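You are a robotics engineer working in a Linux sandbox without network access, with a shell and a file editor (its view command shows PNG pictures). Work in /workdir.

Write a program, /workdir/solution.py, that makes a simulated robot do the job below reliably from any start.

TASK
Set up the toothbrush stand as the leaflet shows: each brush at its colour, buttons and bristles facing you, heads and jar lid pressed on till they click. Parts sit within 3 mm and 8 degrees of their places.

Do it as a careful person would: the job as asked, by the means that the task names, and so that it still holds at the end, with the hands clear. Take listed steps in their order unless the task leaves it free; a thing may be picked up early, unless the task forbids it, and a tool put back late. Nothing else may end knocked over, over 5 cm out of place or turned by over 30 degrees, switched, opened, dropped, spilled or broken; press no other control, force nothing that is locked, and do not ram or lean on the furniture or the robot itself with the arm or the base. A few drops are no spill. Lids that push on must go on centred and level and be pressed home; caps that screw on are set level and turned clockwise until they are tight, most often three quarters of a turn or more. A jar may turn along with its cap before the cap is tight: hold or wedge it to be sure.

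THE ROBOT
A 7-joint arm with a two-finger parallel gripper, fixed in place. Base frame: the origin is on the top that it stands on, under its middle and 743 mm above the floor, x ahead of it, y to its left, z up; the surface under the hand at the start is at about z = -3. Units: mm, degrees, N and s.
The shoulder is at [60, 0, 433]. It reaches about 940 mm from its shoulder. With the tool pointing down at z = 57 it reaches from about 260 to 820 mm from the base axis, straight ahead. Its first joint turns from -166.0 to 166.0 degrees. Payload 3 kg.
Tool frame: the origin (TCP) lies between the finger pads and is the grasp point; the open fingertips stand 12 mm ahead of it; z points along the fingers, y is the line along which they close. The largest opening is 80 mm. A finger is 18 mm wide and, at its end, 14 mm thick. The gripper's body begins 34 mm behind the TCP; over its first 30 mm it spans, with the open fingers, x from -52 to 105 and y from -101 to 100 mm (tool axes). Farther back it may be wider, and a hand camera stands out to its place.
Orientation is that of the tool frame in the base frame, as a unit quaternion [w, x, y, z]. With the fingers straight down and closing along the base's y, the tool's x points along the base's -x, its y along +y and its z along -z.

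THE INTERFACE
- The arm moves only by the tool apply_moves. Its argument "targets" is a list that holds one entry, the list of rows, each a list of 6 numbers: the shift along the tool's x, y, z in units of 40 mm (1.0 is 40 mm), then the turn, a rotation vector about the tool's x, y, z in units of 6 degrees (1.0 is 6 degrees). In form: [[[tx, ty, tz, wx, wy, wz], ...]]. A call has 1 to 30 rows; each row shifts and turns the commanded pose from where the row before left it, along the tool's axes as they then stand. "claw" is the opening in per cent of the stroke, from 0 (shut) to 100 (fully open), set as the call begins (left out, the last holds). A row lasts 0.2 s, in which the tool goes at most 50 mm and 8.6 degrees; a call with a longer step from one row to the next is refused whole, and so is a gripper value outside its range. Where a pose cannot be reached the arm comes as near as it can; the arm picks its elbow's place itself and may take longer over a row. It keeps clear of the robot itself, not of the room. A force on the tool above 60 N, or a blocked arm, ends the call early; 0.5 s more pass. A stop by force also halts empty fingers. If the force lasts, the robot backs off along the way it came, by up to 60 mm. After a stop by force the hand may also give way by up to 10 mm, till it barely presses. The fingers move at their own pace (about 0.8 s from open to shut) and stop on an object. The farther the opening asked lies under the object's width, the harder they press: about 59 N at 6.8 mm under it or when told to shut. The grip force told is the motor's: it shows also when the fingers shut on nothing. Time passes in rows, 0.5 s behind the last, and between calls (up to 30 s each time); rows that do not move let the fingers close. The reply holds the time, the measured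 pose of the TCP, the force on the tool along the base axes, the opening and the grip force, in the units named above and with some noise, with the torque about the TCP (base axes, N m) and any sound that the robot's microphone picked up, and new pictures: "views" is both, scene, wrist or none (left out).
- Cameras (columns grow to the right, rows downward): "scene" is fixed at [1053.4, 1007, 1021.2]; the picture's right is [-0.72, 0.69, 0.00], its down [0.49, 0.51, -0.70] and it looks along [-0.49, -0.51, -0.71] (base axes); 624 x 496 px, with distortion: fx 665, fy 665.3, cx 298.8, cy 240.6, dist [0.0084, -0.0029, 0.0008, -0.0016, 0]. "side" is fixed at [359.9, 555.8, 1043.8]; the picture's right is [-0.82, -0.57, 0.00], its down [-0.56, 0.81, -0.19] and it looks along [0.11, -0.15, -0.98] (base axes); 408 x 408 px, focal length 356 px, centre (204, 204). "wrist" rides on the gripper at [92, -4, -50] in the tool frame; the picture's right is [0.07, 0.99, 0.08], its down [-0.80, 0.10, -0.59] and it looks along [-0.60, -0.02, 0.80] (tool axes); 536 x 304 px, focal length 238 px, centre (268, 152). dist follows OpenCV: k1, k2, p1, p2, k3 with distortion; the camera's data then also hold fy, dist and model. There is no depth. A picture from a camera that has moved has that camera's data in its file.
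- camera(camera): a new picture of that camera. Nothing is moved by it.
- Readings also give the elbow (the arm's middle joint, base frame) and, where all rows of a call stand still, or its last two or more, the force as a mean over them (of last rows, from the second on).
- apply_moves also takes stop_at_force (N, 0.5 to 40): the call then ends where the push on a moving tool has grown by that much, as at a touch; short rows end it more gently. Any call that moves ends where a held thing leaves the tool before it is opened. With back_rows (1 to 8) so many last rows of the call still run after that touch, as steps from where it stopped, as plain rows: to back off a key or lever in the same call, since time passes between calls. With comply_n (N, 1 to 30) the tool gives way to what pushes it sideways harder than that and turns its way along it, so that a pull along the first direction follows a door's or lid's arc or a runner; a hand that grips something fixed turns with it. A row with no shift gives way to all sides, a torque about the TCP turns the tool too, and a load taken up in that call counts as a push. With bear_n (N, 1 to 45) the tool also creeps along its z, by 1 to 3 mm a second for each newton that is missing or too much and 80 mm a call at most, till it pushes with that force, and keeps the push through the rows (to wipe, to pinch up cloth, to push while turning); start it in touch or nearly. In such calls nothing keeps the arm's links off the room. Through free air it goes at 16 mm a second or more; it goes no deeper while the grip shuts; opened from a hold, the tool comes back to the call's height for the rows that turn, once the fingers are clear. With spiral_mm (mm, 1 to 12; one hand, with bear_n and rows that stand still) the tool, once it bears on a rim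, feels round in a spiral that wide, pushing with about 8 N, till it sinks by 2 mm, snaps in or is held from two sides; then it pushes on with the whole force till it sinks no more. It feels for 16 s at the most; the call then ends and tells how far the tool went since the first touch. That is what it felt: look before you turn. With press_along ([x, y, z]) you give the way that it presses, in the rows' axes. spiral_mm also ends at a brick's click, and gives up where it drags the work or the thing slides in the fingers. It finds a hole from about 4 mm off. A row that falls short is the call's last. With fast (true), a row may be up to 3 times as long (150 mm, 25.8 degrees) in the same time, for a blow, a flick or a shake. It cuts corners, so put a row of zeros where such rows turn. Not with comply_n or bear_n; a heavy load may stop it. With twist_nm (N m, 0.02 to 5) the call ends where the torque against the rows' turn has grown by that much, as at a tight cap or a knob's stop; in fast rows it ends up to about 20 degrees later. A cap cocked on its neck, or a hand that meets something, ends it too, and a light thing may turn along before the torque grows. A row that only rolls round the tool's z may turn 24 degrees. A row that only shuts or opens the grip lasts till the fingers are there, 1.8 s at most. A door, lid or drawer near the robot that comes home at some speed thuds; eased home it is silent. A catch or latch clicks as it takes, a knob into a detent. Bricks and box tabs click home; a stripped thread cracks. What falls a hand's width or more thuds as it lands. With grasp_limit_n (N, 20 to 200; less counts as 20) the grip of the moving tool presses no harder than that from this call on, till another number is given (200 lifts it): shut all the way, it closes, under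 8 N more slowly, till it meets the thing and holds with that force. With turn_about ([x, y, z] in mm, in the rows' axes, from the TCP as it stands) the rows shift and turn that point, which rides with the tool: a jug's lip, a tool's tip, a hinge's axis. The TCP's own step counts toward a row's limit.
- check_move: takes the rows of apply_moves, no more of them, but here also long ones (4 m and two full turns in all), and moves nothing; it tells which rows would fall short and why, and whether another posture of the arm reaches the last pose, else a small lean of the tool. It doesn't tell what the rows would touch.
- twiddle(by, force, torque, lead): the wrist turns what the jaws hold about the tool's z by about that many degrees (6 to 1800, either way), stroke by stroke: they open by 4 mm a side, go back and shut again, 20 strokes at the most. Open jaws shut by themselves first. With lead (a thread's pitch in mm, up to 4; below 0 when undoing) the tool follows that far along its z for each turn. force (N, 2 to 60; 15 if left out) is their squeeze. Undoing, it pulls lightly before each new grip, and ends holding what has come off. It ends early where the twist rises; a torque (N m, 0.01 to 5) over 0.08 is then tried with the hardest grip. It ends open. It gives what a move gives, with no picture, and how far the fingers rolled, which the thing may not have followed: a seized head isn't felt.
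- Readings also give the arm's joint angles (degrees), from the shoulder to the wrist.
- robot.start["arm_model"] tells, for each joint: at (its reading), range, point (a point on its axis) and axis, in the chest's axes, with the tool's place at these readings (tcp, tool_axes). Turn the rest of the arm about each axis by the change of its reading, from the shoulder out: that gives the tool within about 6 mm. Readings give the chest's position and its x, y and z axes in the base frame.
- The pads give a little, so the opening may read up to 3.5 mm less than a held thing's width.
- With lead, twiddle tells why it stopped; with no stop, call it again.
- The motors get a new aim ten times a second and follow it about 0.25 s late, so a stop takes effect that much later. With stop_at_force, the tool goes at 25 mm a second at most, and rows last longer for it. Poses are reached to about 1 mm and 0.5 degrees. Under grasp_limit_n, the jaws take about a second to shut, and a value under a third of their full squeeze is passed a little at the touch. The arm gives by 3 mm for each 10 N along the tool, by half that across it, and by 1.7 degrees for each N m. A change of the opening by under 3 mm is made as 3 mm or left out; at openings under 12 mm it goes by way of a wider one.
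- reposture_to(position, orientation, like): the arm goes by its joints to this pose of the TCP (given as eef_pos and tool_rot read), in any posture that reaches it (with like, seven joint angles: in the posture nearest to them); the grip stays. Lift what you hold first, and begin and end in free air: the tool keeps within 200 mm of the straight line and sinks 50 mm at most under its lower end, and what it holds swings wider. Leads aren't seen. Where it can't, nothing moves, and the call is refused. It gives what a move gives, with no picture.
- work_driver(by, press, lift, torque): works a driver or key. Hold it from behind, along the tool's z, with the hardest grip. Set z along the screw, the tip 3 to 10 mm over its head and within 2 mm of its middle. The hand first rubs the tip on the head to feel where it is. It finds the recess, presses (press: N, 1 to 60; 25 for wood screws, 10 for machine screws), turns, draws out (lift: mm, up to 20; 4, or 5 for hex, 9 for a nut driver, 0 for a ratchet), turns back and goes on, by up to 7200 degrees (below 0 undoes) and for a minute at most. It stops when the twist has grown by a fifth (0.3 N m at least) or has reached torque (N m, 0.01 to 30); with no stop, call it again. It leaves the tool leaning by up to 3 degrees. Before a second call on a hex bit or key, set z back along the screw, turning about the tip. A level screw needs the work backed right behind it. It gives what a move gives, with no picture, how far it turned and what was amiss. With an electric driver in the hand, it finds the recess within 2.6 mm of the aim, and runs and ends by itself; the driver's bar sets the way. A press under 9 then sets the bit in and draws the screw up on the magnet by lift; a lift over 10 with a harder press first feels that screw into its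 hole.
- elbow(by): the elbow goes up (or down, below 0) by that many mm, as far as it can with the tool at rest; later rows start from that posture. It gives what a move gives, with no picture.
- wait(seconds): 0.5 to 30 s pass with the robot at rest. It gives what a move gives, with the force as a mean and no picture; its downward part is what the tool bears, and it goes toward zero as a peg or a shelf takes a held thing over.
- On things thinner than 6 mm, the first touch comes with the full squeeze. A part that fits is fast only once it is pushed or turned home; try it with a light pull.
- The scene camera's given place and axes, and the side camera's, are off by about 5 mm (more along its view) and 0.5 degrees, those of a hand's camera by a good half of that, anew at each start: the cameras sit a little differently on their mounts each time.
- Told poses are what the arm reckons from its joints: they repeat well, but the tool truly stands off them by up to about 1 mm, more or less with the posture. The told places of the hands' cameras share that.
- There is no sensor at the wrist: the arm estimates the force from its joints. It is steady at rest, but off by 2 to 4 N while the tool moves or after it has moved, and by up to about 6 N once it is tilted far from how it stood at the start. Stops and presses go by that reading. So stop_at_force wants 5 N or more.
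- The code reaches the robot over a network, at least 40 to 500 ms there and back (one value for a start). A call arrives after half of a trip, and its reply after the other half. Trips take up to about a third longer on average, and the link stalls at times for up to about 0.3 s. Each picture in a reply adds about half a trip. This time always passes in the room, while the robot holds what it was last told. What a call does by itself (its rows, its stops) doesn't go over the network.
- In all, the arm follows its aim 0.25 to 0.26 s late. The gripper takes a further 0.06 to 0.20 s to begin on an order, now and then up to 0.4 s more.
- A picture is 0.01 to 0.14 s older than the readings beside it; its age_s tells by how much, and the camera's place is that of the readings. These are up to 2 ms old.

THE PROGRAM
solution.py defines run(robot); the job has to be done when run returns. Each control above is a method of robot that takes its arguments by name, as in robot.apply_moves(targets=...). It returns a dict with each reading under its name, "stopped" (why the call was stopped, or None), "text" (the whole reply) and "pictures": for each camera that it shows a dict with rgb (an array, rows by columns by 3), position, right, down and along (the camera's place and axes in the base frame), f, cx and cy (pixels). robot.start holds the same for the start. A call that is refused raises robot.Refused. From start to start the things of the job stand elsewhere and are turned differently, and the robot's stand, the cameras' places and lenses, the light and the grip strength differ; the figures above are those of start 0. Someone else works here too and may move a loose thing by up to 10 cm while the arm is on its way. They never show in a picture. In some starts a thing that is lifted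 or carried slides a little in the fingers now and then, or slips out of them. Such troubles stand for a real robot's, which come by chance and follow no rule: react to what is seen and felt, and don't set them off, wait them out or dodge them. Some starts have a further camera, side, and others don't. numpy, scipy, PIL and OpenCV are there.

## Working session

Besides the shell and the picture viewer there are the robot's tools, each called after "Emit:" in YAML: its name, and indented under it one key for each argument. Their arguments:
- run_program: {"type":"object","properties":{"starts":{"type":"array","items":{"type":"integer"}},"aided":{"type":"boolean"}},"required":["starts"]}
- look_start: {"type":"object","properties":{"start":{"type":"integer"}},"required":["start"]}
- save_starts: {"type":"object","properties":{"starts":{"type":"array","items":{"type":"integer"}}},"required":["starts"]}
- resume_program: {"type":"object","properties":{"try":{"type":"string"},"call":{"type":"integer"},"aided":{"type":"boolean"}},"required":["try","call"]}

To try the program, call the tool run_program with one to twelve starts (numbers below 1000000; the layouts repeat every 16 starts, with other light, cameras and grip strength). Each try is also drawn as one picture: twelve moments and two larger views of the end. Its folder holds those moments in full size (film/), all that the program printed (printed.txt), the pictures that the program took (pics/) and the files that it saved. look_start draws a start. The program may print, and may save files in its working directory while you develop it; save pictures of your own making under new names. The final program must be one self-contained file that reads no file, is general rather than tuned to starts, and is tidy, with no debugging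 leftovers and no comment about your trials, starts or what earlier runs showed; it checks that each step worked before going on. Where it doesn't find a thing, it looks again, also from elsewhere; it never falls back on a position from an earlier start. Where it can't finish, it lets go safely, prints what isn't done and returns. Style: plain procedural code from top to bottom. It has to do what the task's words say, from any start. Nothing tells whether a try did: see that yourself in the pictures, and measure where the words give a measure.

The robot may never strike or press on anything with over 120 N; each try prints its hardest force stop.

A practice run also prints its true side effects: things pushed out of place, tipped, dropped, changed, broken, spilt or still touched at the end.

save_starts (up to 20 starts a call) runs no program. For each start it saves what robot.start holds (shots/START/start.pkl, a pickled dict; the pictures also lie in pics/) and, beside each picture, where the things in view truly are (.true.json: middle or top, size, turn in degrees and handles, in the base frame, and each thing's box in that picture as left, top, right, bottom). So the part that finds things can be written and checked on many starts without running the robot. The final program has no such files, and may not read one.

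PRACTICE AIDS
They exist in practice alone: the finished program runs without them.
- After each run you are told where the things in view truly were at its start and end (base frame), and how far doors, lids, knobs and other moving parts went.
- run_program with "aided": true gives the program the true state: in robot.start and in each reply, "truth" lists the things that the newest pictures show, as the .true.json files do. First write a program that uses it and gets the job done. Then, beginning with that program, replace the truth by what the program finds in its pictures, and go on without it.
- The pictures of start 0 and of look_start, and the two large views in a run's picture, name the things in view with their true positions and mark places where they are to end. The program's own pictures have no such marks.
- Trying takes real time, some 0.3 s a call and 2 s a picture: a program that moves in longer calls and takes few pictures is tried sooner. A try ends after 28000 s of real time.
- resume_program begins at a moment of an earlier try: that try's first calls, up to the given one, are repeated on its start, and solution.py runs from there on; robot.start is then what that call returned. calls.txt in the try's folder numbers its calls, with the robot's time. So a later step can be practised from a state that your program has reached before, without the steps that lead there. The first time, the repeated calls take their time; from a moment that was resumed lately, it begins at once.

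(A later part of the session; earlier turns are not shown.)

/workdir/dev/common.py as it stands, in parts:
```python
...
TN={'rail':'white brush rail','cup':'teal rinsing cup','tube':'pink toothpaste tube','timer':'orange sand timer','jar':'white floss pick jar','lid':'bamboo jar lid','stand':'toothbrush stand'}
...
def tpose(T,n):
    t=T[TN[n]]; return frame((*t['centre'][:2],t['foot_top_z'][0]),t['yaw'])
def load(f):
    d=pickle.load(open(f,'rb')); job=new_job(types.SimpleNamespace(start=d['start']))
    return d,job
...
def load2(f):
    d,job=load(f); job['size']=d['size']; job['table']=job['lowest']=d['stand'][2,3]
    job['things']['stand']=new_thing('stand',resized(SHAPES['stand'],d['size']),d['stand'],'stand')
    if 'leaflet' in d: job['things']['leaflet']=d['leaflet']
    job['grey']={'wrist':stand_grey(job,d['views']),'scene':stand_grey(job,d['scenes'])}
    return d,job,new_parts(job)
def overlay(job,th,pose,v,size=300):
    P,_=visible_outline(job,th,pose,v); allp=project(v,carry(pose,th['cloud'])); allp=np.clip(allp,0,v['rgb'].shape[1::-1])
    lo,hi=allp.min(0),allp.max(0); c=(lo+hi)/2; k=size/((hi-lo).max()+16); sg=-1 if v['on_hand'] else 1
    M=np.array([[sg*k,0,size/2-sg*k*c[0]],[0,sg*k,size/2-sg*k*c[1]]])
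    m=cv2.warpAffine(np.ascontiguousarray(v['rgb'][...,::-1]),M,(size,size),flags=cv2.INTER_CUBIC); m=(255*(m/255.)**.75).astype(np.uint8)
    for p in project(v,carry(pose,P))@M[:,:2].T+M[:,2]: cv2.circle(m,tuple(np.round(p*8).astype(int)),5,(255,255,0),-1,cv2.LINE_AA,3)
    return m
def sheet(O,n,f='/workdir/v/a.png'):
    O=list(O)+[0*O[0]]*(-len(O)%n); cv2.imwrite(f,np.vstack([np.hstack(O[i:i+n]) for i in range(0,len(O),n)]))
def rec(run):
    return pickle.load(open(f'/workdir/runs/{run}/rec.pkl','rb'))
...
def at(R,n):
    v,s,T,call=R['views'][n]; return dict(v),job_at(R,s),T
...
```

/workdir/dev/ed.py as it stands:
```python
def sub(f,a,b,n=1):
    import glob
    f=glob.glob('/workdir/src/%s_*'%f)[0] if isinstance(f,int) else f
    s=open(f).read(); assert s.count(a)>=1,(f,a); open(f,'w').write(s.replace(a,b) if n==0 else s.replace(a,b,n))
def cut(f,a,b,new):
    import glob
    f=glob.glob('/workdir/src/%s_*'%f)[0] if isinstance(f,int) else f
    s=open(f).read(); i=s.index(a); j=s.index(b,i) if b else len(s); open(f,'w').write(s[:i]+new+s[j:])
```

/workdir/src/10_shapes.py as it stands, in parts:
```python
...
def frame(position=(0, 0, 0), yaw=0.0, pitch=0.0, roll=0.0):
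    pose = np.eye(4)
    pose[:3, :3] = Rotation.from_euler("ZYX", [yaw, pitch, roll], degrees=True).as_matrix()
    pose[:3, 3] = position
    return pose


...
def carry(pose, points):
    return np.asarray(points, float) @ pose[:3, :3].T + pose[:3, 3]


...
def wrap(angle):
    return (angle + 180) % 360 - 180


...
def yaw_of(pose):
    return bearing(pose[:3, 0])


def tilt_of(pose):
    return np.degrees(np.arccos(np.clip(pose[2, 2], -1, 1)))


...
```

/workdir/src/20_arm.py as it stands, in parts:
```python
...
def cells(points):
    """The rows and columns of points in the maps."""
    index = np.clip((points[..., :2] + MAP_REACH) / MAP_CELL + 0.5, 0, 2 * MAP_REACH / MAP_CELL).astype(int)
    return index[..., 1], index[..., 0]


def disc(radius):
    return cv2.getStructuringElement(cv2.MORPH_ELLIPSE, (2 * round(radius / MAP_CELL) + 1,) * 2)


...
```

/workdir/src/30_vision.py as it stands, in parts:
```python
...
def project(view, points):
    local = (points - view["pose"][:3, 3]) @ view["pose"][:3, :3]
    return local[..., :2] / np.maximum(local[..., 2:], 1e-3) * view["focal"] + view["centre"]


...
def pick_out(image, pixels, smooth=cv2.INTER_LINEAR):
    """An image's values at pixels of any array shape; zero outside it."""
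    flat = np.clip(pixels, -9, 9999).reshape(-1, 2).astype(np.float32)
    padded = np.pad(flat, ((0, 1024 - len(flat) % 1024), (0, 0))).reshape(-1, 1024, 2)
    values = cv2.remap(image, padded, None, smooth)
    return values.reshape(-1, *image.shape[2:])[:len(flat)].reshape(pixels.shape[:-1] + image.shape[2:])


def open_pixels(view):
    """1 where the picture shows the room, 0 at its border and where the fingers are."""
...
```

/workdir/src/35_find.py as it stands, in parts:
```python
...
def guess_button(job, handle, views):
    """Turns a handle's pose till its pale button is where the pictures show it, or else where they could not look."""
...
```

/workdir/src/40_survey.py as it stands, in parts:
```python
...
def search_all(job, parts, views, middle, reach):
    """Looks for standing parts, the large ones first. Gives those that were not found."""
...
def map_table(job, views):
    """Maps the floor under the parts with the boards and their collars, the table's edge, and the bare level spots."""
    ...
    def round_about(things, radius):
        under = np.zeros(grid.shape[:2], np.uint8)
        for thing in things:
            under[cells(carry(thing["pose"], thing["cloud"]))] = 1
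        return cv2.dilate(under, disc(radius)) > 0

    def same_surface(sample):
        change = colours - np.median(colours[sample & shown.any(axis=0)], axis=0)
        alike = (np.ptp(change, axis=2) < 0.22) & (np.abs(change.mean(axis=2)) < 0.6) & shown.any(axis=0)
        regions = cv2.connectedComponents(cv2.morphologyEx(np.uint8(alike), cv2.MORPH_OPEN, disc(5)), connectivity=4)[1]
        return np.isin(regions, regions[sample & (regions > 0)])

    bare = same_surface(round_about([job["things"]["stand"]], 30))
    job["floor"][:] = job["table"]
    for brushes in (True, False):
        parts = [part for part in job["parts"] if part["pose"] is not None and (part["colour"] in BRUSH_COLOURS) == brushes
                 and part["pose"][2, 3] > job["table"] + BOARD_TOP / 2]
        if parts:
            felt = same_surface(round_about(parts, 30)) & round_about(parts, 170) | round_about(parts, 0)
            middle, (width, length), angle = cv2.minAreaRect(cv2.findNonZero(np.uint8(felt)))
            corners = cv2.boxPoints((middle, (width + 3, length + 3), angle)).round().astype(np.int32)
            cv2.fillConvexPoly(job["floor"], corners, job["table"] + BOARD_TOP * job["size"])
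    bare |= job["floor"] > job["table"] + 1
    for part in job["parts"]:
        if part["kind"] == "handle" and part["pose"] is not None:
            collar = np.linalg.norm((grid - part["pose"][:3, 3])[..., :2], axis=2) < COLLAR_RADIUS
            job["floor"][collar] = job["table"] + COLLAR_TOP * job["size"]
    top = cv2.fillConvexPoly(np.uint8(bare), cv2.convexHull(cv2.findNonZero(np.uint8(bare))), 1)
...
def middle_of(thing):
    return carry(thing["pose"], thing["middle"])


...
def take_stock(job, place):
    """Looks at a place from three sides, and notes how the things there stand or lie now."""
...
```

```bash
cd /workdir; cat dev/common.py; cat dev/ed.py; cat dev/t_plan.py; ls dev runs; cat lg.sh; cat dev/resume.py
```

```text
import sys,pickle,glob,time,types,os
os.environ.setdefault('OMP_NUM_THREADS','1'); os.environ.setdefault('OPENBLAS_NUM_THREADS','1')
for f in sorted(glob.glob('/workdir/src/[1-9]*.py')): exec(compile(open(f).read(),f,'exec'))
np.set_printoptions(precision=2,suppress=True,linewidth=190)
TN={'rail':'white brush rail','cup':'teal rinsing cup','tube':'pink toothpaste tube','timer':'orange sand timer','jar':'white floss pick jar','lid':'bamboo jar lid','stand':'toothbrush stand'}
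for c in BRUSH_COLOURS:
    for k in ('handle','head'): TN[f'{c} {k}']=f'{c} toothbrush {k}'
def tpose(T,n):
    t=T[TN[n]]; return frame((*t['centre'][:2],t['foot_top_z'][0]),t['yaw'])
def load(f):
    d=pickle.load(open(f,'rb')); job=new_job(types.SimpleNamespace(start=d['start']))
    return d,job
SURV=sorted(glob.glob('/workdir/runs/00[56]_*/survey.pkl'))
def load2(f):
    d,job=load(f); job['size']=d['size']; job['table']=job['lowest']=d['stand'][2,3]
    job['things']['stand']=new_thing('stand',resized(SHAPES['stand'],d['size']),d['stand'],'stand')
    if 'leaflet' in d: job['things']['leaflet']=d['leaflet']
    job['grey']={'wrist':stand_grey(job,d['views']),'scene':stand_grey(job,d['scenes'])}
    return d,job,new_parts(job)
def overlay(job,th,pose,v,size=300):
    P,_=visible_outline(job,th,pose,v); allp=project(v,carry(pose,th['cloud'])); allp=np.clip(allp,0,v['rgb'].shape[1::-1])
    lo,hi=allp.min(0),allp.max(0); c=(lo+hi)/2; k=size/((hi-lo).max()+16); sg=-1 if v['on_hand'] else 1
    M=np.array([[sg*k,0,size/2-sg*k*c[0]],[0,sg*k,size/2-sg*k*c[1]]])
    m=cv2.warpAffine(np.ascontiguousarray(v['rgb'][...,::-1]),M,(size,size),flags=cv2.INTER_CUBIC); m=(255*(m/255.)**.75).astype(np.uint8)
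    for p in project(v,carry(pose,P))@M[:,:2].T+M[:,2]: cv2.circle(m,tuple(np.round(p*8).astype(int)),5,(255,255,0),-1,cv2.LINE_AA,3)
    return m
def sheet(O,n,f='/workdir/v/a.png'):
    O=list(O)+[0*O[0]]*(-len(O)%n); cv2.imwrite(f,np.vstack([np.hstack(O[i:i+n]) for i in range(0,len(O),n)]))
def rec(run):
    return pickle.load(open(f'/workdir/runs/{run}/rec.pkl','rb'))
def job_at(R,state):
    import copy
    job=new_job(types.SimpleNamespace(start=R['start'])); T=state['things']
    job.update(copy.deepcopy({k:v for k,v in state.items() if k!='things'}))
    if 'leaflet' in T: job['things']['leaflet']=new_thing('leaflet',T['leaflet']['shape'],spacing=10)
    if 'stand' in T: job['things']['stand']=new_thing('stand',resized(SHAPES['stand'],job['size']),None,'stand')
    job['parts']=new_parts(job)
    for n,t in T.items():
        if n in job['things']: job['things'][n].update(copy.deepcopy(t))
    job['held']=job['held'] and job['things'][job['held']]
    return job
def at(R,n):
    v,s,T,call=R['views'][n]; return dict(v),job_at(R,s),T
def show(v,k=1.0,txt=''):
    m=np.ascontiguousarray(v['rgb'][::-1,::-1,::-1] if v['on_hand'] else v['rgb'][...,::-1]); m=cv2.resize(m,(int(536*k),int(304*k)),interpolation=cv2.INTER_CUBIC); m=(255*(m/255.)**.8).astype(np.uint8); cv2.putText(m,txt or 'v%d'%v['n'],(3,15),0,.5,(255,255,255)); return m
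def crop(v,pts,size=260,txt=''):
    allp=np.clip(project(v,pts),0,v['rgb'].shape[1::-1]); lo,hi=allp.min(0),allp.max(0); c=(lo+hi)/2; k=size/((hi-lo).max()+16); sg=-1 if v['on_hand'] else 1
    M=np.array([[sg*k,0,size/2-sg*k*c[0]],[0,sg*k,size/2-sg*k*c[1]]])
    m=cv2.warpAffine(np.ascontiguousarray(v['rgb'][...,::-1]),M,(size,size),flags=cv2.INTER_CUBIC); m=(255*(m/255.)**.8).astype(np.uint8); cv2.putText(m,txt,(3,14),0,.45,(255,255,255)); return m
def sub(f,a,b,n=1):
    import glob
    f=glob.glob('/workdir/src/%s_*'%f)[0] if isinstance(f,int) else f
    s=open(f).read(); assert s.count(a)>=1,(f,a); open(f,'w').write(s.replace(a,b) if n==0 else s.replace(a,b,n))
def cut(f,a,b,new):
    import glob
    f=glob.glob('/workdir/src/%s_*'%f)[0] if isinstance(f,int) else f
    s=open(f).read(); i=s.index(a); j=s.index(b,i) if b else len(s); open(f,'w').write(s[:i]+new+s[j:])
exec(open('/workdir/dev/common.py').read())
for f in sorted(glob.glob('/workdir/shots/*/start.pkl'),key=lambda f:int(f.split('/')[-2]))[int(sys.argv[1])::2]:
    import json
    st=pickle.load(open(f,'rb')); job=new_job(types.SimpleNamespace(start=st)); T={}
    for g in glob.glob(os.path.dirname(f)+'/pics/*.true.json'):
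        j=json.load(open(g))
        for t in (j if isinstance(j,list) else j['things']): T[t['name']]=t
    S=tpose(T,'stand'); job['size']=np.ptp(T[TN['red handle']]['foot_top_z'])/SHAFT_TOP; job['table']=job['lowest']=S[2,3]
    job['things']['stand']=new_thing('stand',resized(SHAPES['stand'],job['size']),S,'stand'); job['holes']=dict(zip(BRUSH_COLOURS,HOLES_X))
    parts=new_parts(job); o=[]; t=time.time()
    for p in parts: p['pose']=tpose(T,p['name'])
    job['parts']=parts; L=T[[n for n in T if 'leaflet' in n][0]] if any('leaflet' in n for n in T) else None
    if L: job['things']['leaflet']=new_thing('leaflet',[block(0,310,215,2)],frame((*L['centre'][:2],job['table']),L['yaw'])@frame((0,-97,0),0,0,-30),spacing=10)
    while any(not p['placed'] for p in parts):
        p=next_part(job); seat=seat_of(job,p); e,hold,turn=choose_hold(job,p,seat)
        if e:
            seat=seat@frame(yaw=turn); c=obstacles(job,[p])
            if e<.45: o.append('%s %.2f l%d %d,%d;'%(p['name'][0]+p['kind']+('%d'%round(yaw_of(hold)) if p['kind'] in('head','tube') else '%d'%hold[0,3] if p['kind']=='rail' else ''),e,np.degrees(np.arcsin(hold[2,0])).round(),*[room_round(job['hand']['shape'],q@hold,c) for q in (p['pose'],seat)]))
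        else: o.append(p['name']+':NONE')
        p['pose']=seat; p['placed']=True
    print(f.split('/')[-2],round(time.time()-t),' '.join(o),flush=True)
dev:
ba.py
base0.py
btn.pkl
common.py
ed.py
ex1.py
ex2.py
ex3.py
ex4.py
found_17.pkl
found_19.pkl
found_2.pkl
found_20.pkl
found_21.pkl
found_22.pkl
found_23.pkl
found_28.pkl
found_29.pkl
found_8.pkl
geo.py
hook.py
meas.py
meas2.py
rect.py
rect2.py
resume.py
shapefit.py
slides.py
surv_17.pkl
surv_19.pkl
surv_2.pkl
surv_20.pkl
surv_21.pkl
surv_22.pkl
surv_23.pkl
surv_28.pkl
surv_29.pkl
surv_8.pkl
t_board.py
t_btn.py
t_btn2.py
t_cal.py
t_col.py
t_cup.py
t_find.py
t_fing.py
t_pin.py
t_plan.py
t_stand.py
views0.pkl
x1.py

runs:
002_start1
003_start0
004_start0
005_start2
005_start8
006_start17
006_start19
006_start20
006_start21
006_start22
006_start23
006_start28
006_start29
007_start0
007_start4
008_start0
009_start0
009_start4
010_start4
011_start4
012_start12
012_start3
012_start8
012_start9
#!/bin/sh
# usage: lg.sh run 'from-regex' 'to-regex' [width]
awk "/$2/{f=1} f{print} f&&/$3/{exit}" /workdir/runs/$1/log.txt | sed 's/ apply / /; s/stop_at_force/saf/; s/grasp_limit_n/gl/; s/views=wrist/pic/; s/: the force on the tool.*//; s/  */ /g' | cut -c1-${4:-150}
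# usage: resume.py run name part experiment.py  -> builds solution.py that restores the job at that state
import sys,pickle,base64,zlib,glob
run,name,part,exp=sys.argv[1:5]; nth=int(sys.argv[5]) if len(sys.argv)>5 else 0
R=pickle.load(open(f'/workdir/runs/{run}/rec.pkl','rb'))
n,p,call,state=[s for s in R['states'] if s[0]==name and s[1]==part][nth]
st={k:v for k,v in R['start'].items() if k not in('pictures','truth')}
blob=base64.b64encode(zlib.compress(pickle.dumps((st,state)))).decode()
src=''.join(open(f).read() for f in sorted(glob.glob('/workdir/src/[1-9]*.py')))
src+=f'''

def restore(robot):
    import pickle,base64,zlib
    st,job=pickle.loads(zlib.decompress(base64.b64decode("{blob}")))
    now=robot.start; robot.start=st; job['robot']=robot; T=job['things']; job['things']={{}}
    for n,t in T.items():
        th=new_thing(n,ROBOT_MOUNT,spacing=14) if n=='robot' else new_thing(n,t['shape'],spacing=10) if n=='leaflet' else new_thing(n,resized(SHAPES['stand'],job['size']),None,'stand') if n=='stand' else None
        if th: job['things'][n]=th
    job['parts']=new_parts(job)
    for n,t in T.items(): job['things'][n].update(t)
    job['hand']=new_thing("hand", hand_shape(job["mount"][:3, 3]), spacing=25)
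    job['held']=job['held'] and job['things'][job['held']]
    note(job,now); return job
'''+open(exp).read()+open('/workdir/dev/hook.py').read()
open('/workdir/solution.py','w').write(src); print('call',call)
```

View /workdir/start0/pics/000_scene.png

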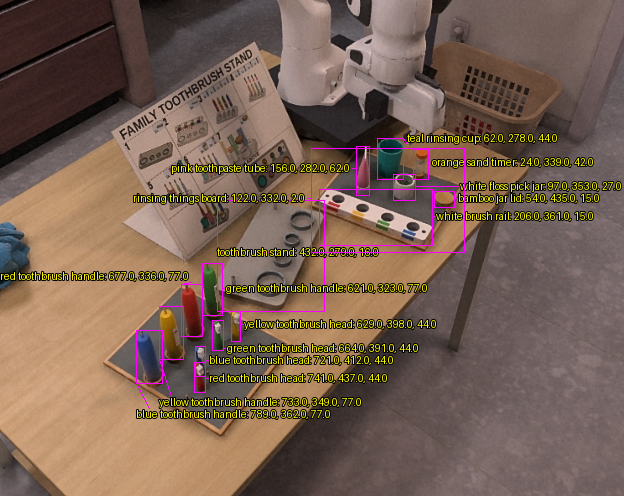

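```bash
cd /workdir && cat dev/t_board.py | head -30; cat dev/t_find.py; python - <<'E'
import pickle
d=pickle.load(open('dev/surv_17.pkl','rb')); print(d.keys(), len(d['views']))
d=pickle.load(open('dev/found_17.pkl','rb')); print(type(d), list(d)[:3])
E
```

```text
exec(open('/workdir/dev/common.py').read())
O=[]
for f in sorted(glob.glob('dev/surv_*.pkl')):
    d,job,parts=load2(f); T=d['truth'] if isinstance(d['truth'],dict) else {t['name']:t for t in d['truth']}
    S=job['things']['stand']['pose']
    g=carry(S,np.stack(np.meshgrid(np.arange(-520,520,2.5),np.arange(300,-400,-2.5),9.8),-1)[:,:,0])
    L=[]
    for v in d['views']:
        px=project(v,g); c=pick_out(v['rgb'],px).astype(np.float32); c[pick_out(open_pixels(v),px)<.99]=np.nan; L.append(c)
    m=np.nan_to_num(np.nanmedian(L,axis=0)).astype(np.uint8)[...,::-1].copy(); cv2.putText(m,f[9:-4],(3,15),0,.5,(255,255,255)); O.append(m)
sheet(O,3)
exec(open('/workdir/dev/common.py').read())
for f in sorted(glob.glob('/workdir/dev/surv_*.pkl'))[int(sys.argv[1])::2]:
    d,job,parts=load2(f); V=d['views'] if len(sys.argv)<3 else d['views'][:5]+d['scenes'][:1]
    out=[]; t=time.time()
    parts=sorted(parts,key=lambda p:-np.prod(p['high']-p['low']))
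    for p in parts: p['trust']=0
    for p in parts+parts:
        if p['trust']<SURE: p['trust'],p['pose']=search(job,p,V,d['stand'][:3,3],560)
    for p in parts:
        T=tpose(d['truth'],p['name']); pose=p['pose']; tr=p['trust']
        if pose is None: out.append(f"{p['name']}:NONE"); continue
        if p['kind']=='handle': button_side(job,p,V); pose=p['pose']
        e=np.linalg.norm(pose[:3,3]-T[:3,3]); y=wrap(yaw_of(pose)-yaw_of(T))
        if p['kind']=='tube': y=wrap(2*y)/2
        out.append(f"{p['name'][0]+p['kind'][:4] if ' ' in p['name'] else p['name']}:{tr:.2f},{e:.1f}"+(f",{y:.0f}" if p['kind'] in('handle','head','tube','rail') else '')+('?' if p['kind']=='handle' and not p['button_seen'] else ''))
    print(f[-7:-4],round(time.time()-t),' '.join(out),flush=True)
    pickle.dump({p['name']:p['pose'] for p in parts},open(f.replace('surv_','found_'),'wb'))
dict_keys(['start', 'views', 'scenes', 'truth', 'log', 'leaflet', 'stand', 'size']) 13
<class 'dict'> ['cup', 'rail', 'tube']
```

```bash
cd /workdir && python - <<'E'
exec(open('dev/ed.py').read())
sub('dev/common.py',"job['table']=job['lowest']=d['stand'][2,3]","job['table']=job['floor'][:]=d['stand'][2,3]")
E
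cat > dev/t_map.py <<'E'
exec(open('/workdir/dev/common.py').read())
O=[]
for f in sorted(glob.glob('/workdir/dev/surv_*.pkl'))[int(sys.argv[1])::2]:
    d,job,parts=load2(f); V=d['views']; job['parts']=parts; t=time.time()
    for v in V:
        for k in list(v):
            if k not in ('rgb','told','on_hand','pose','tool','gap','focal','centre','n'): del v[k]
    lost=search_all(job,parts,V,d['stand'][:3,3],560); t1=time.time()-t
    out=[]
    for p in parts:
        T=tpose(d['truth'],p['name'])
        if p['pose'] is None: out.append(p['name']+':NONE'); continue
        if p['kind']=='handle': guess_button(job,p,V)
        pose=p['pose']; e=np.linalg.norm(pose[:3,3]-T[:3,3]); y=wrap(yaw_of(pose)-yaw_of(T))
        if p['kind']=='tube': y=wrap(2*y)/2
        out.append(f"{p['name'][0]+p['kind'][:4] if ' ' in p['name'] else p['name']}:{e:.1f}"+(f",{y:.0f}" if p['kind'] in('handle','head','tube','rail') else ''))
    t=time.time(); map_table(job,V)
    print(f[-7:-4],round(t1),round(time.time()-t),[p['name'] for p in lost],' '.join(out),len(job['spots']),flush=True)
    S=job['things']['stand']['pose']
    g=carry(frame(S[:3,3],yaw_of(job['things']['leaflet']['pose']) if 'leaflet' in job['things'] else yaw_of(S)),np.stack(np.meshgrid(np.arange(-620,620,2.5),np.arange(400,-400,-2.5),5),-1)[:,:,0])
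    L=[]
    for v in V:
        px=project(v,g); c=pick_out(v['rgb'],px).astype(np.float32); c[pick_out(open_pixels(v),px)<.99]=np.nan; L.append(c)
    m=np.nan_to_num(np.nanmedian(L,axis=0)).astype(np.uint8)[...,::-1].copy(); cv2.putText(m,f[-7:-4],(3,15),0,.5,(255,255,255))
    fl=job['floor'][cells(g)]; m[cv2.morphologyEx(fl,cv2.MORPH_GRADIENT,np.ones((2,2)))>1]=(255,255,0)
    il=np.uint8(job['inland'][cells(g)]>0); m[cv2.morphologyEx(il,cv2.MORPH_GRADIENT,np.ones((2,2)))>0]=(0,0,255)
    tree=KDTree(g.reshape(-1,3)[:,:2])
    for s in job['spots']:
        dd,i=tree.query(s[:2])
        if dd<3: cv2.circle(m,(int(i%g.shape[1]),int(i//g.shape[1])),1,(0,255,0),-1)
    cv2.imwrite('/workdir/v/map_%s.png'%f.split('_')[-1][:-4],m)
    pickle.dump(dict(poses={p['name']:p['pose'] for p in parts},**{k:job[k] for k in('floor','inland','spots')}),open(f.replace('surv_','found_'),'wb'))
E
(python dev/t_map.py 0 2>&1 | grep -v -i warn & python dev/t_map.py 1 2>&1 | grep -v -i warn; wait) | grep -v nanmedian
```

```text
_19 9 1 [] rail:0.9,0 rhand:0.6,3 yhand:1.0,-1 ghand:1.1,1 bhand:0.9,7 rhead:2.8,1 yhead:1.5,3 ghead:2.2,-1 bhead:2.6,-0 cup:1.0 tube:0.9,0 timer:0.5 jar:0.8 lid:0.7 267
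_20 8 1 [] rail:0.6,-0 rhand:1.0,14 yhand:1.3,-1 ghand:1.3,-21 bhand:0.9,4 rhead:2.4,3 yhead:2.6,2 ghead:1.8,2 bhead:1.7,2 cup:0.7 tube:0.8,-0 timer:0.8 jar:0.4 lid:0.4 467
_22 11 1 [] rail:1.1,0 rhand:0.7,1 yhand:1.1,70 ghand:0.7,3 bhand:0.4,1 rhead:2.4,0 yhead:2.6,-2 ghead:3.1,2 bhead:2.6,-1 cup:1.2 tube:1.0,1 timer:1.1 jar:0.6 lid:0.8 315
_28 8 1 [] rail:0.8,0 rhand:0.6,12 yhand:0.7,-1 ghand:0.4,12 bhand:0.6,1 rhead:2.9,-1 yhead:2.5,1 ghead:2.4,0 bhead:2.2,-1 cup:1.2 tube:0.7,-0 timer:0.7 jar:1.1 lid:1.0 460
v_8 8 1 [] rail:1.5,-1 rhand:1.2,4 yhand:0.5,2 ghand:0.9,178 bhand:0.8,-2 rhead:2.2,0 yhead:2.8,0 ghead:3.1,3 bhead:1.1,1 cup:1.7 tube:1.2,0 timer:1.2 jar:1.2 lid:1.6 352
_17 8 1 [] rail:1.3,-1 rhand:1.1,7 yhand:0.5,2 ghand:0.8,15 bhand:0.5,-156 rhead:2.6,2 yhead:2.6,1 ghead:2.4,1 bhead:2.3,0 cup:0.8 tube:1.4,0 timer:0.3 jar:1.0 lid:0.3 370
v_2 17 1 [] rail:1.2,-0 rhand:1.4,-10 yhand:1.6,53 ghand:1.4,-7 bhand:1.3,147 rhead:1.6,-2 yhead:1.2,-2 ghead:1.8,0 bhead:1.1,1 cup:1.7 tube:1.5,-1 timer:1.1 jar:0.5 lid:1.3 410
_21 8 1 [] rail:0.7,0 rhand:1.1,-4 yhand:0.9,4 ghand:0.9,-38 bhand:1.1,-1 rhead:2.5,2 yhead:2.4,1 ghead:2.7,4 bhead:2.6,3 cup:0.6 tube:0.6,0 timer:0.9 jar:0.7 lid:0.9 375
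_23 8 1 [] rail:1.0,0 rhand:0.7,4 yhand:0.7,-16 ghand:0.6,-79 bhand:0.9,-12 rhead:2.1,1 yhead:2.7,2 ghead:2.1,2 bhead:2.6,-0 cup:0.2 tube:0.5,-0 timer:1.0 jar:1.1 lid:0.9 208
_29 9 1 [] rail:1.1,0 rhand:0.9,-1 yhand:0.8,1 ghand:0.8,-25 bhand:0.9,11 rhead:1.6,4 yhead:2.0,3 ghead:1.8,1 bhead:2.4,0 cup:1.3 tube:1.3,-0 timer:1.8 jar:1.2 lid:0.7 226
```

```bash
cd /workdir && python - <<'E'
exec(open('/workdir/dev/common.py').read())
sheet([cv2.imread(f) for f in sorted(glob.glob('v/map_*.png'))],3)
E
```

```text
(no output)
```

View /workdir/v/a.png

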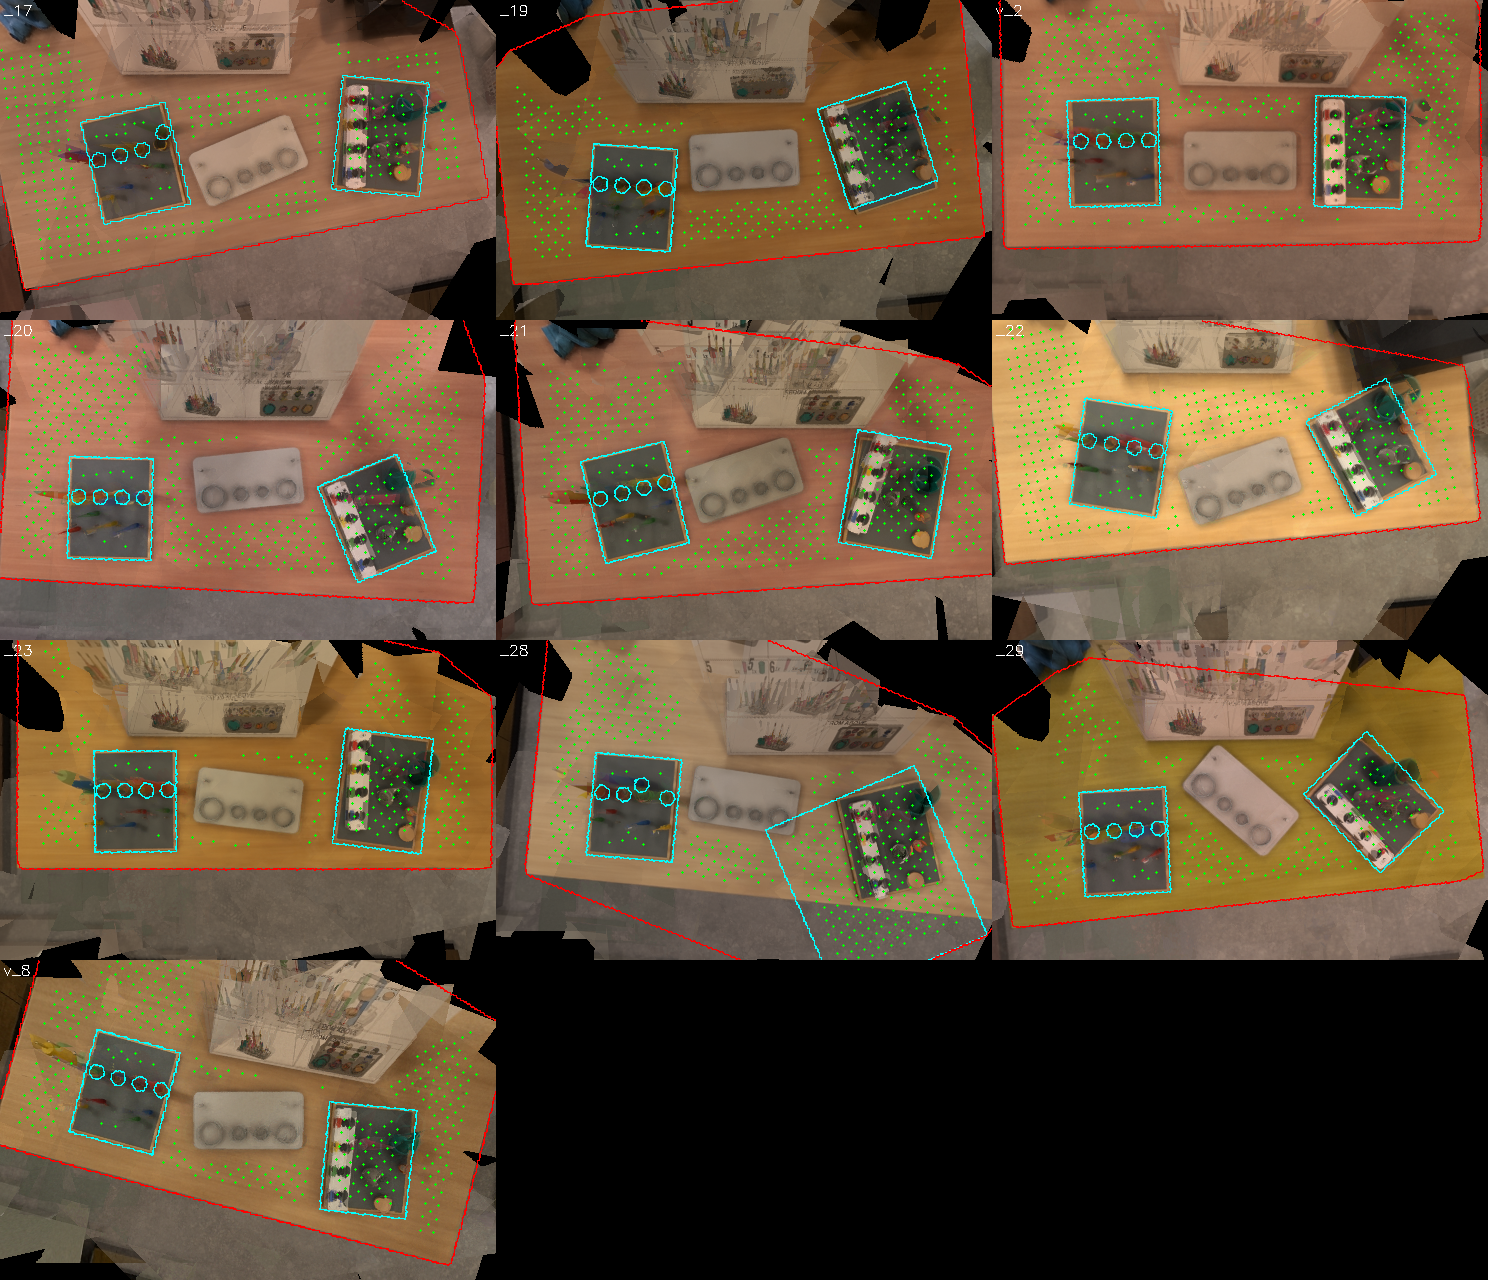

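```bash
cd /workdir && python - <<'E'
exec(open('dev/ed.py').read())
cut(40,'    def same_surface(sample):','    job["floor"][:] = job["table"]\n    for brushes','''    def unlikeness(sample):
        change = colours - np.median(colours[sample & shown.any(axis=0)], axis=0)
        return np.maximum(np.ptp(change, axis=2) / 0.22, np.abs(change.mean(axis=2)) / 0.6)

    def same_surface(sample, limit):
        alike = np.uint8((unlikeness(sample) < limit) & shown.any(axis=0))
        regions = cv2.connectedComponents(cv2.morphologyEx(alike, cv2.MORPH_OPEN, disc(5)), connectivity=4)[1]
        return np.isin(regions, regions[sample & (regions > 0)])

    wood = round_about([job["things"]["stand"]], 30)
    bare = same_surface(wood, 1)
''')
sub(40,'''            felt = same_surface(round_about(parts, 30)) & round_about(parts, 170) | round_about(parts, 0)
''','''            felt = same_surface(round_about(parts, 30), np.minimum(0.6 * unlikeness(wood), 1))
            felt = felt & round_about(parts, 170) | round_about(parts, 0)
''')
E
(python dev/t_map.py 0 2>&1 | grep -v -i warn & python dev/t_map.py 1 2>&1 | grep -v -i warn; wait) | grep -v nanmedian | awk '{print $1,$NF}' | tr '\n' ';'; python - <<'E'
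exec(open('/workdir/dev/common.py').read())
sheet([cv2.resize(cv2.imread(f),None,fx=.66,fy=.66,interpolation=cv2.INTER_AREA) for f in sorted(glob.glob('v/map_*.png'))],4)
E
```

```text
_19 267;_20 468;_22 315;_28 461;v_8 350;_17 371;v_2 411;_21 374;_23 208;_29 226;
```

View /workdir/v/a.png

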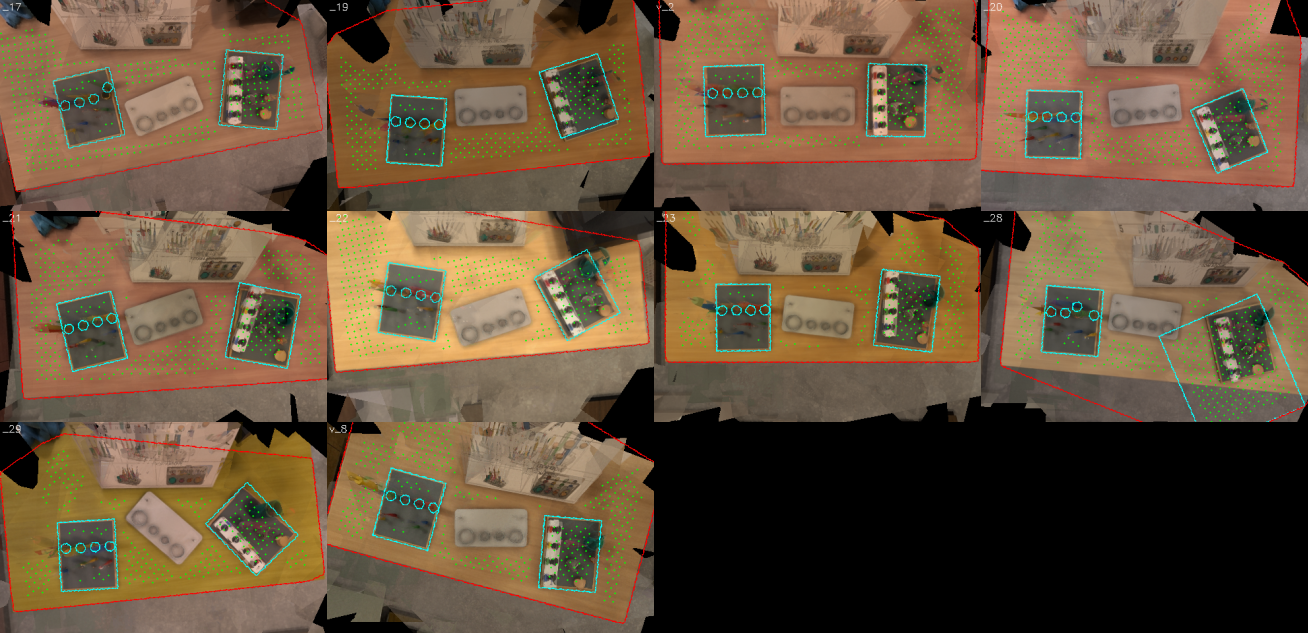

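```bash
cd /workdir && python - <<'E'
exec(open('dev/ed.py').read())
sub(40,'''        return np.isin(regions, regions[sample & (regions > 0)])
''','''        counts = np.bincount(regions[sample & (regions > 0)])
        return np.isin(regions, np.flatnonzero(counts > 0.06 * counts.sum()))
''')
sub(40,'felt = same_surface(round_about(parts, 30),','felt = same_surface(round_about(parts, 20),')
E
(python dev/t_map.py 0 2>&1 | grep -v -i warn & python dev/t_map.py 1 2>&1 | grep -v -i warn; wait) | grep -v nanmedian | awk '{print $1,$NF}' | tr '\n' ';'; python - <<'E'
exec(open('/workdir/dev/common.py').read())
sheet([cv2.resize(cv2.imread(f),None,fx=.6,fy=.6,interpolation=cv2.INTER_AREA) for f in sorted(glob.glob('v/map_*.png'))],4)
E
```

```text
_19 271;_20 468;_22 315;_28 337;v_8 350;_17 371;v_2 408;_21 374;_23 206;_29 226;
```

View /workdir/v/a.png

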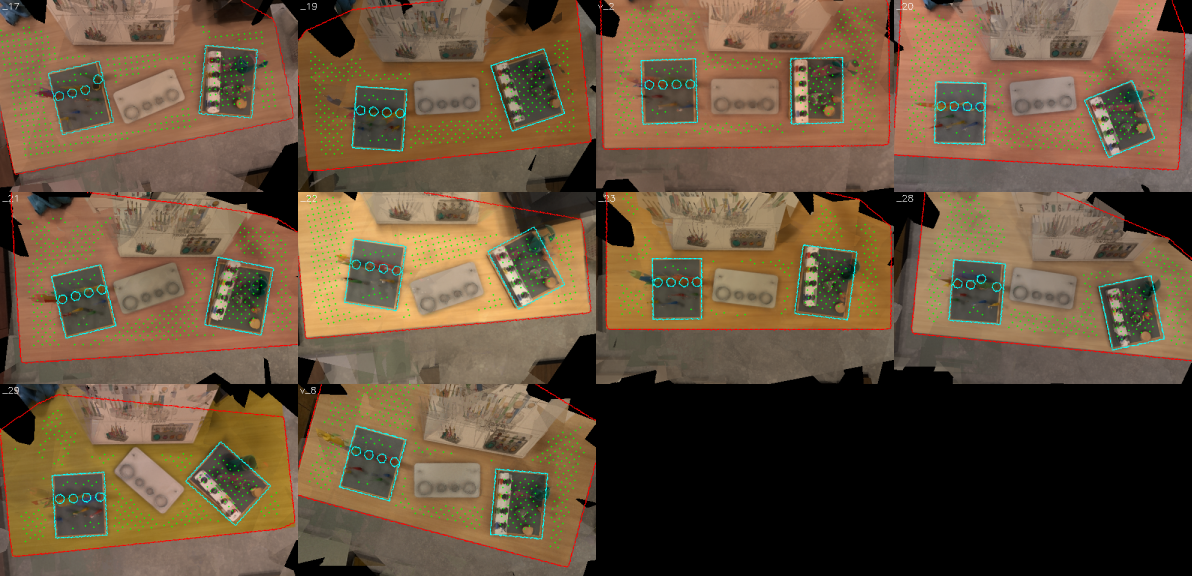

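```bash
cd /workdir && cat > dev/t_fallen.py <<'E'
exec(open('/workdir/dev/common.py').read())
def stock(run,ids,place=None):
    R=rec(run); V=[at(R,n)[0] for n in ids]; _,job,T=at(R,ids[0]); T=R['views'][ids[-1]][2]
    job['floor'][:]=job['table']
    it=iter(V); globals()['look_at']=lambda *a: next(it)
    lost=[p for p in job['parts'] if p['pose'] is None]
    place=lost[0]['last_place'] if place is None else place
    before={p['name']:p['pose'] for p in job['parts']}
    t=time.time(); take_stock(job,place); print(run,'lost',[p['name'] for p in lost],'%.0fs'%(time.time()-t))
    O=[]
    for p in job['parts']:
        t=T[TN[p['name']]]
        if p['pose'] is None: print(p['name'],'NONE'); continue
        e=np.linalg.norm(middle_of(p)-t['centre'])
        if e>3.5 or tilt_of(p['pose'])>3 or t.get('tilt',0)>3 or before[p['name']] is None:
            print(p['name'],'err %.1f tilt %.0f true %s'%(e,tilt_of(p['pose']),t.get('tilt')),middle_of(p),t['centre'],p['placed'])
            O+=[overlay(job,p,p['pose'],v,220) for v in V]
    return O
O=stock('012_start12',(33,34,35))+stock('012_start8',(134,135,136))
sheet(O,6)
E
python dev/t_fallen.py
```

```text
012_start12 lost ['blue handle'] 9s
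blue handle err 0.9 tilt 102 true 103 [676.43 -92.68  28.65] [677.0, -93.0, 28.0] False
red head err 1.6 tilt 95 true 94 [742.54 -39.34  14.33] [744.0, -39.0, 15.0] False
green head err 1.8 tilt 85 true 85 [761.34 -66.86  16.57] [761.0, -66.0, 15.0] False
012_start8 lost ['jar'] 3s
jar err 1.8 tilt 180 true 180 [182.31 554.01  21.74] [181.0, 554.0, 23.0] False
```

View /workdir/v/a.png

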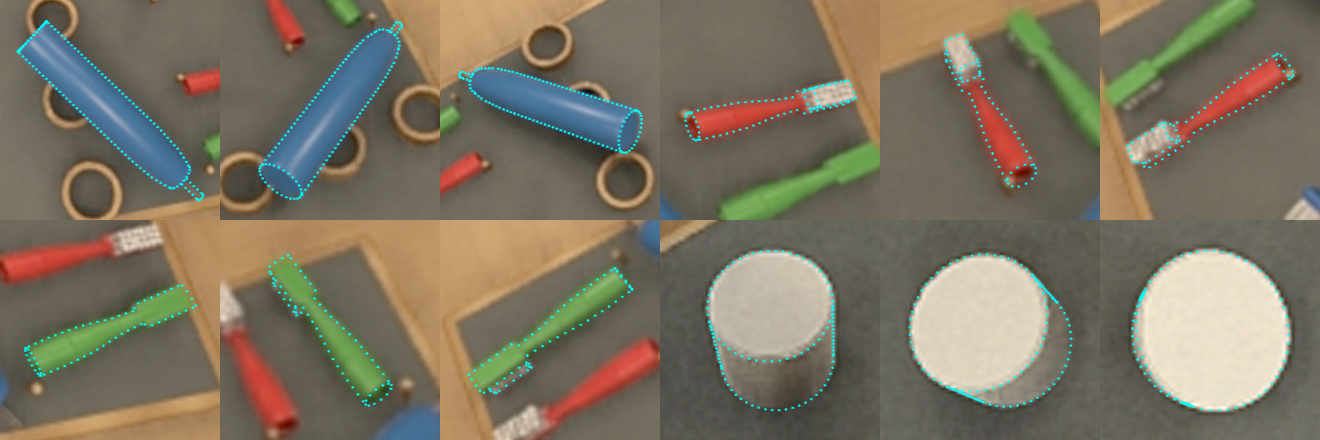

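```bash
cd /workdir && ./lg.sh 012_start8 'put_in red head' '\/put_in' 170; ./lg.sh 011_start4 'put_in lid' '\/put_in' 170 | tail -14;  grep -h -B3 -A1 'snap' runs/0*/log.txt | grep -E 'snap' | sed 's/.*bear_n=\([0-9]*\).*/\1/' | cut -c1-100| tr '\n' ' '
```

```text
 416 put_in red head 0 P[658.3 126.9 37.2 y136.9 t0.0]
 417 . elbow n0 by=100 p[660.8 130.1 96.4] F[-1.3 0.6 -1.8] gap12.9 g41 
 418 . n15 p[441.5 294. 225.9] F[-1.1 2.4 0.6] gap12.9 g41 
 419 . n1 pic p[441.3 294. 225.4] F[-1.7 2.1 1.3] gap12.9 g40 =v108
 419 fit red head (v108) P[439.1 290.5 165.4 y145.5 t0.2] -> P[439.4 290.8 165.4 y146.0 t0.5] 0.93 TRUE[440 293 165 y145 t1]
 419 fit red head (v108) P[439.1 290.5 165.4 y145.5 t0.2] -> P[439.5 290.8 165.4 y145.9 t0.5] 0.93 TRUE[440 293 165 y145 t1]
 419 fit red handle (v108) P[439.9 290.9 9.4 y142.4 t0.4] -> P[440.4 290.5 9.4 y142.4 t0.4] 0.89 TRUE[439 291 9 y143 t0]
 420 . n7 saf=6 p[441.7 293.8 209.9] F[0.4 3.9 0.5] gap12.9 g41 
 421 . n2 saf=6 p[441.5 293.9 208.8] F[0.7 4.7 0.3] gap12.9 g41 
 422 . n2 saf=6 p[441.3 294.1 209.7] F[0.2 2.8 1.2] gap12.9 g41 
 423 . n17 saf=6 p[442.6 294.9 202.3] F[-1.1 -0.1 3.8] gap12.9 g41 stopped in row 11
 424 . n6 bear_n=14 press_along=(0.00 0.02 1.00) p[442.5 295.3 194.7] F[-1.5 -0.4 12.3] gap12.9 g41 
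 425 . n6 bear_n=22 press_along=(0.00 0.02 1.00) p[443.5 295.5 189.8] F[-2.1 -0.9 21.3] gap12.9 g41 heard: snap
 426 . n6 bear_n=3 press_along=(0.01 0.02 1.00) p[442.2 294.7 189.9] F[-0.8 0.7 3.3] gap12.9 g41 
 426 /put_in -> None P[440.1 291.0 129.9 y145.8 t0.1] TRUE[441 293 130 y145 t0]
40 40 40 40 40 40  163   . apply n17 stop_at_force=6 p[324.3 312.7 186.8] F[0. 0. 4.] gap12.6 g42  heard: snap 40 40 22 22 22 30 
```

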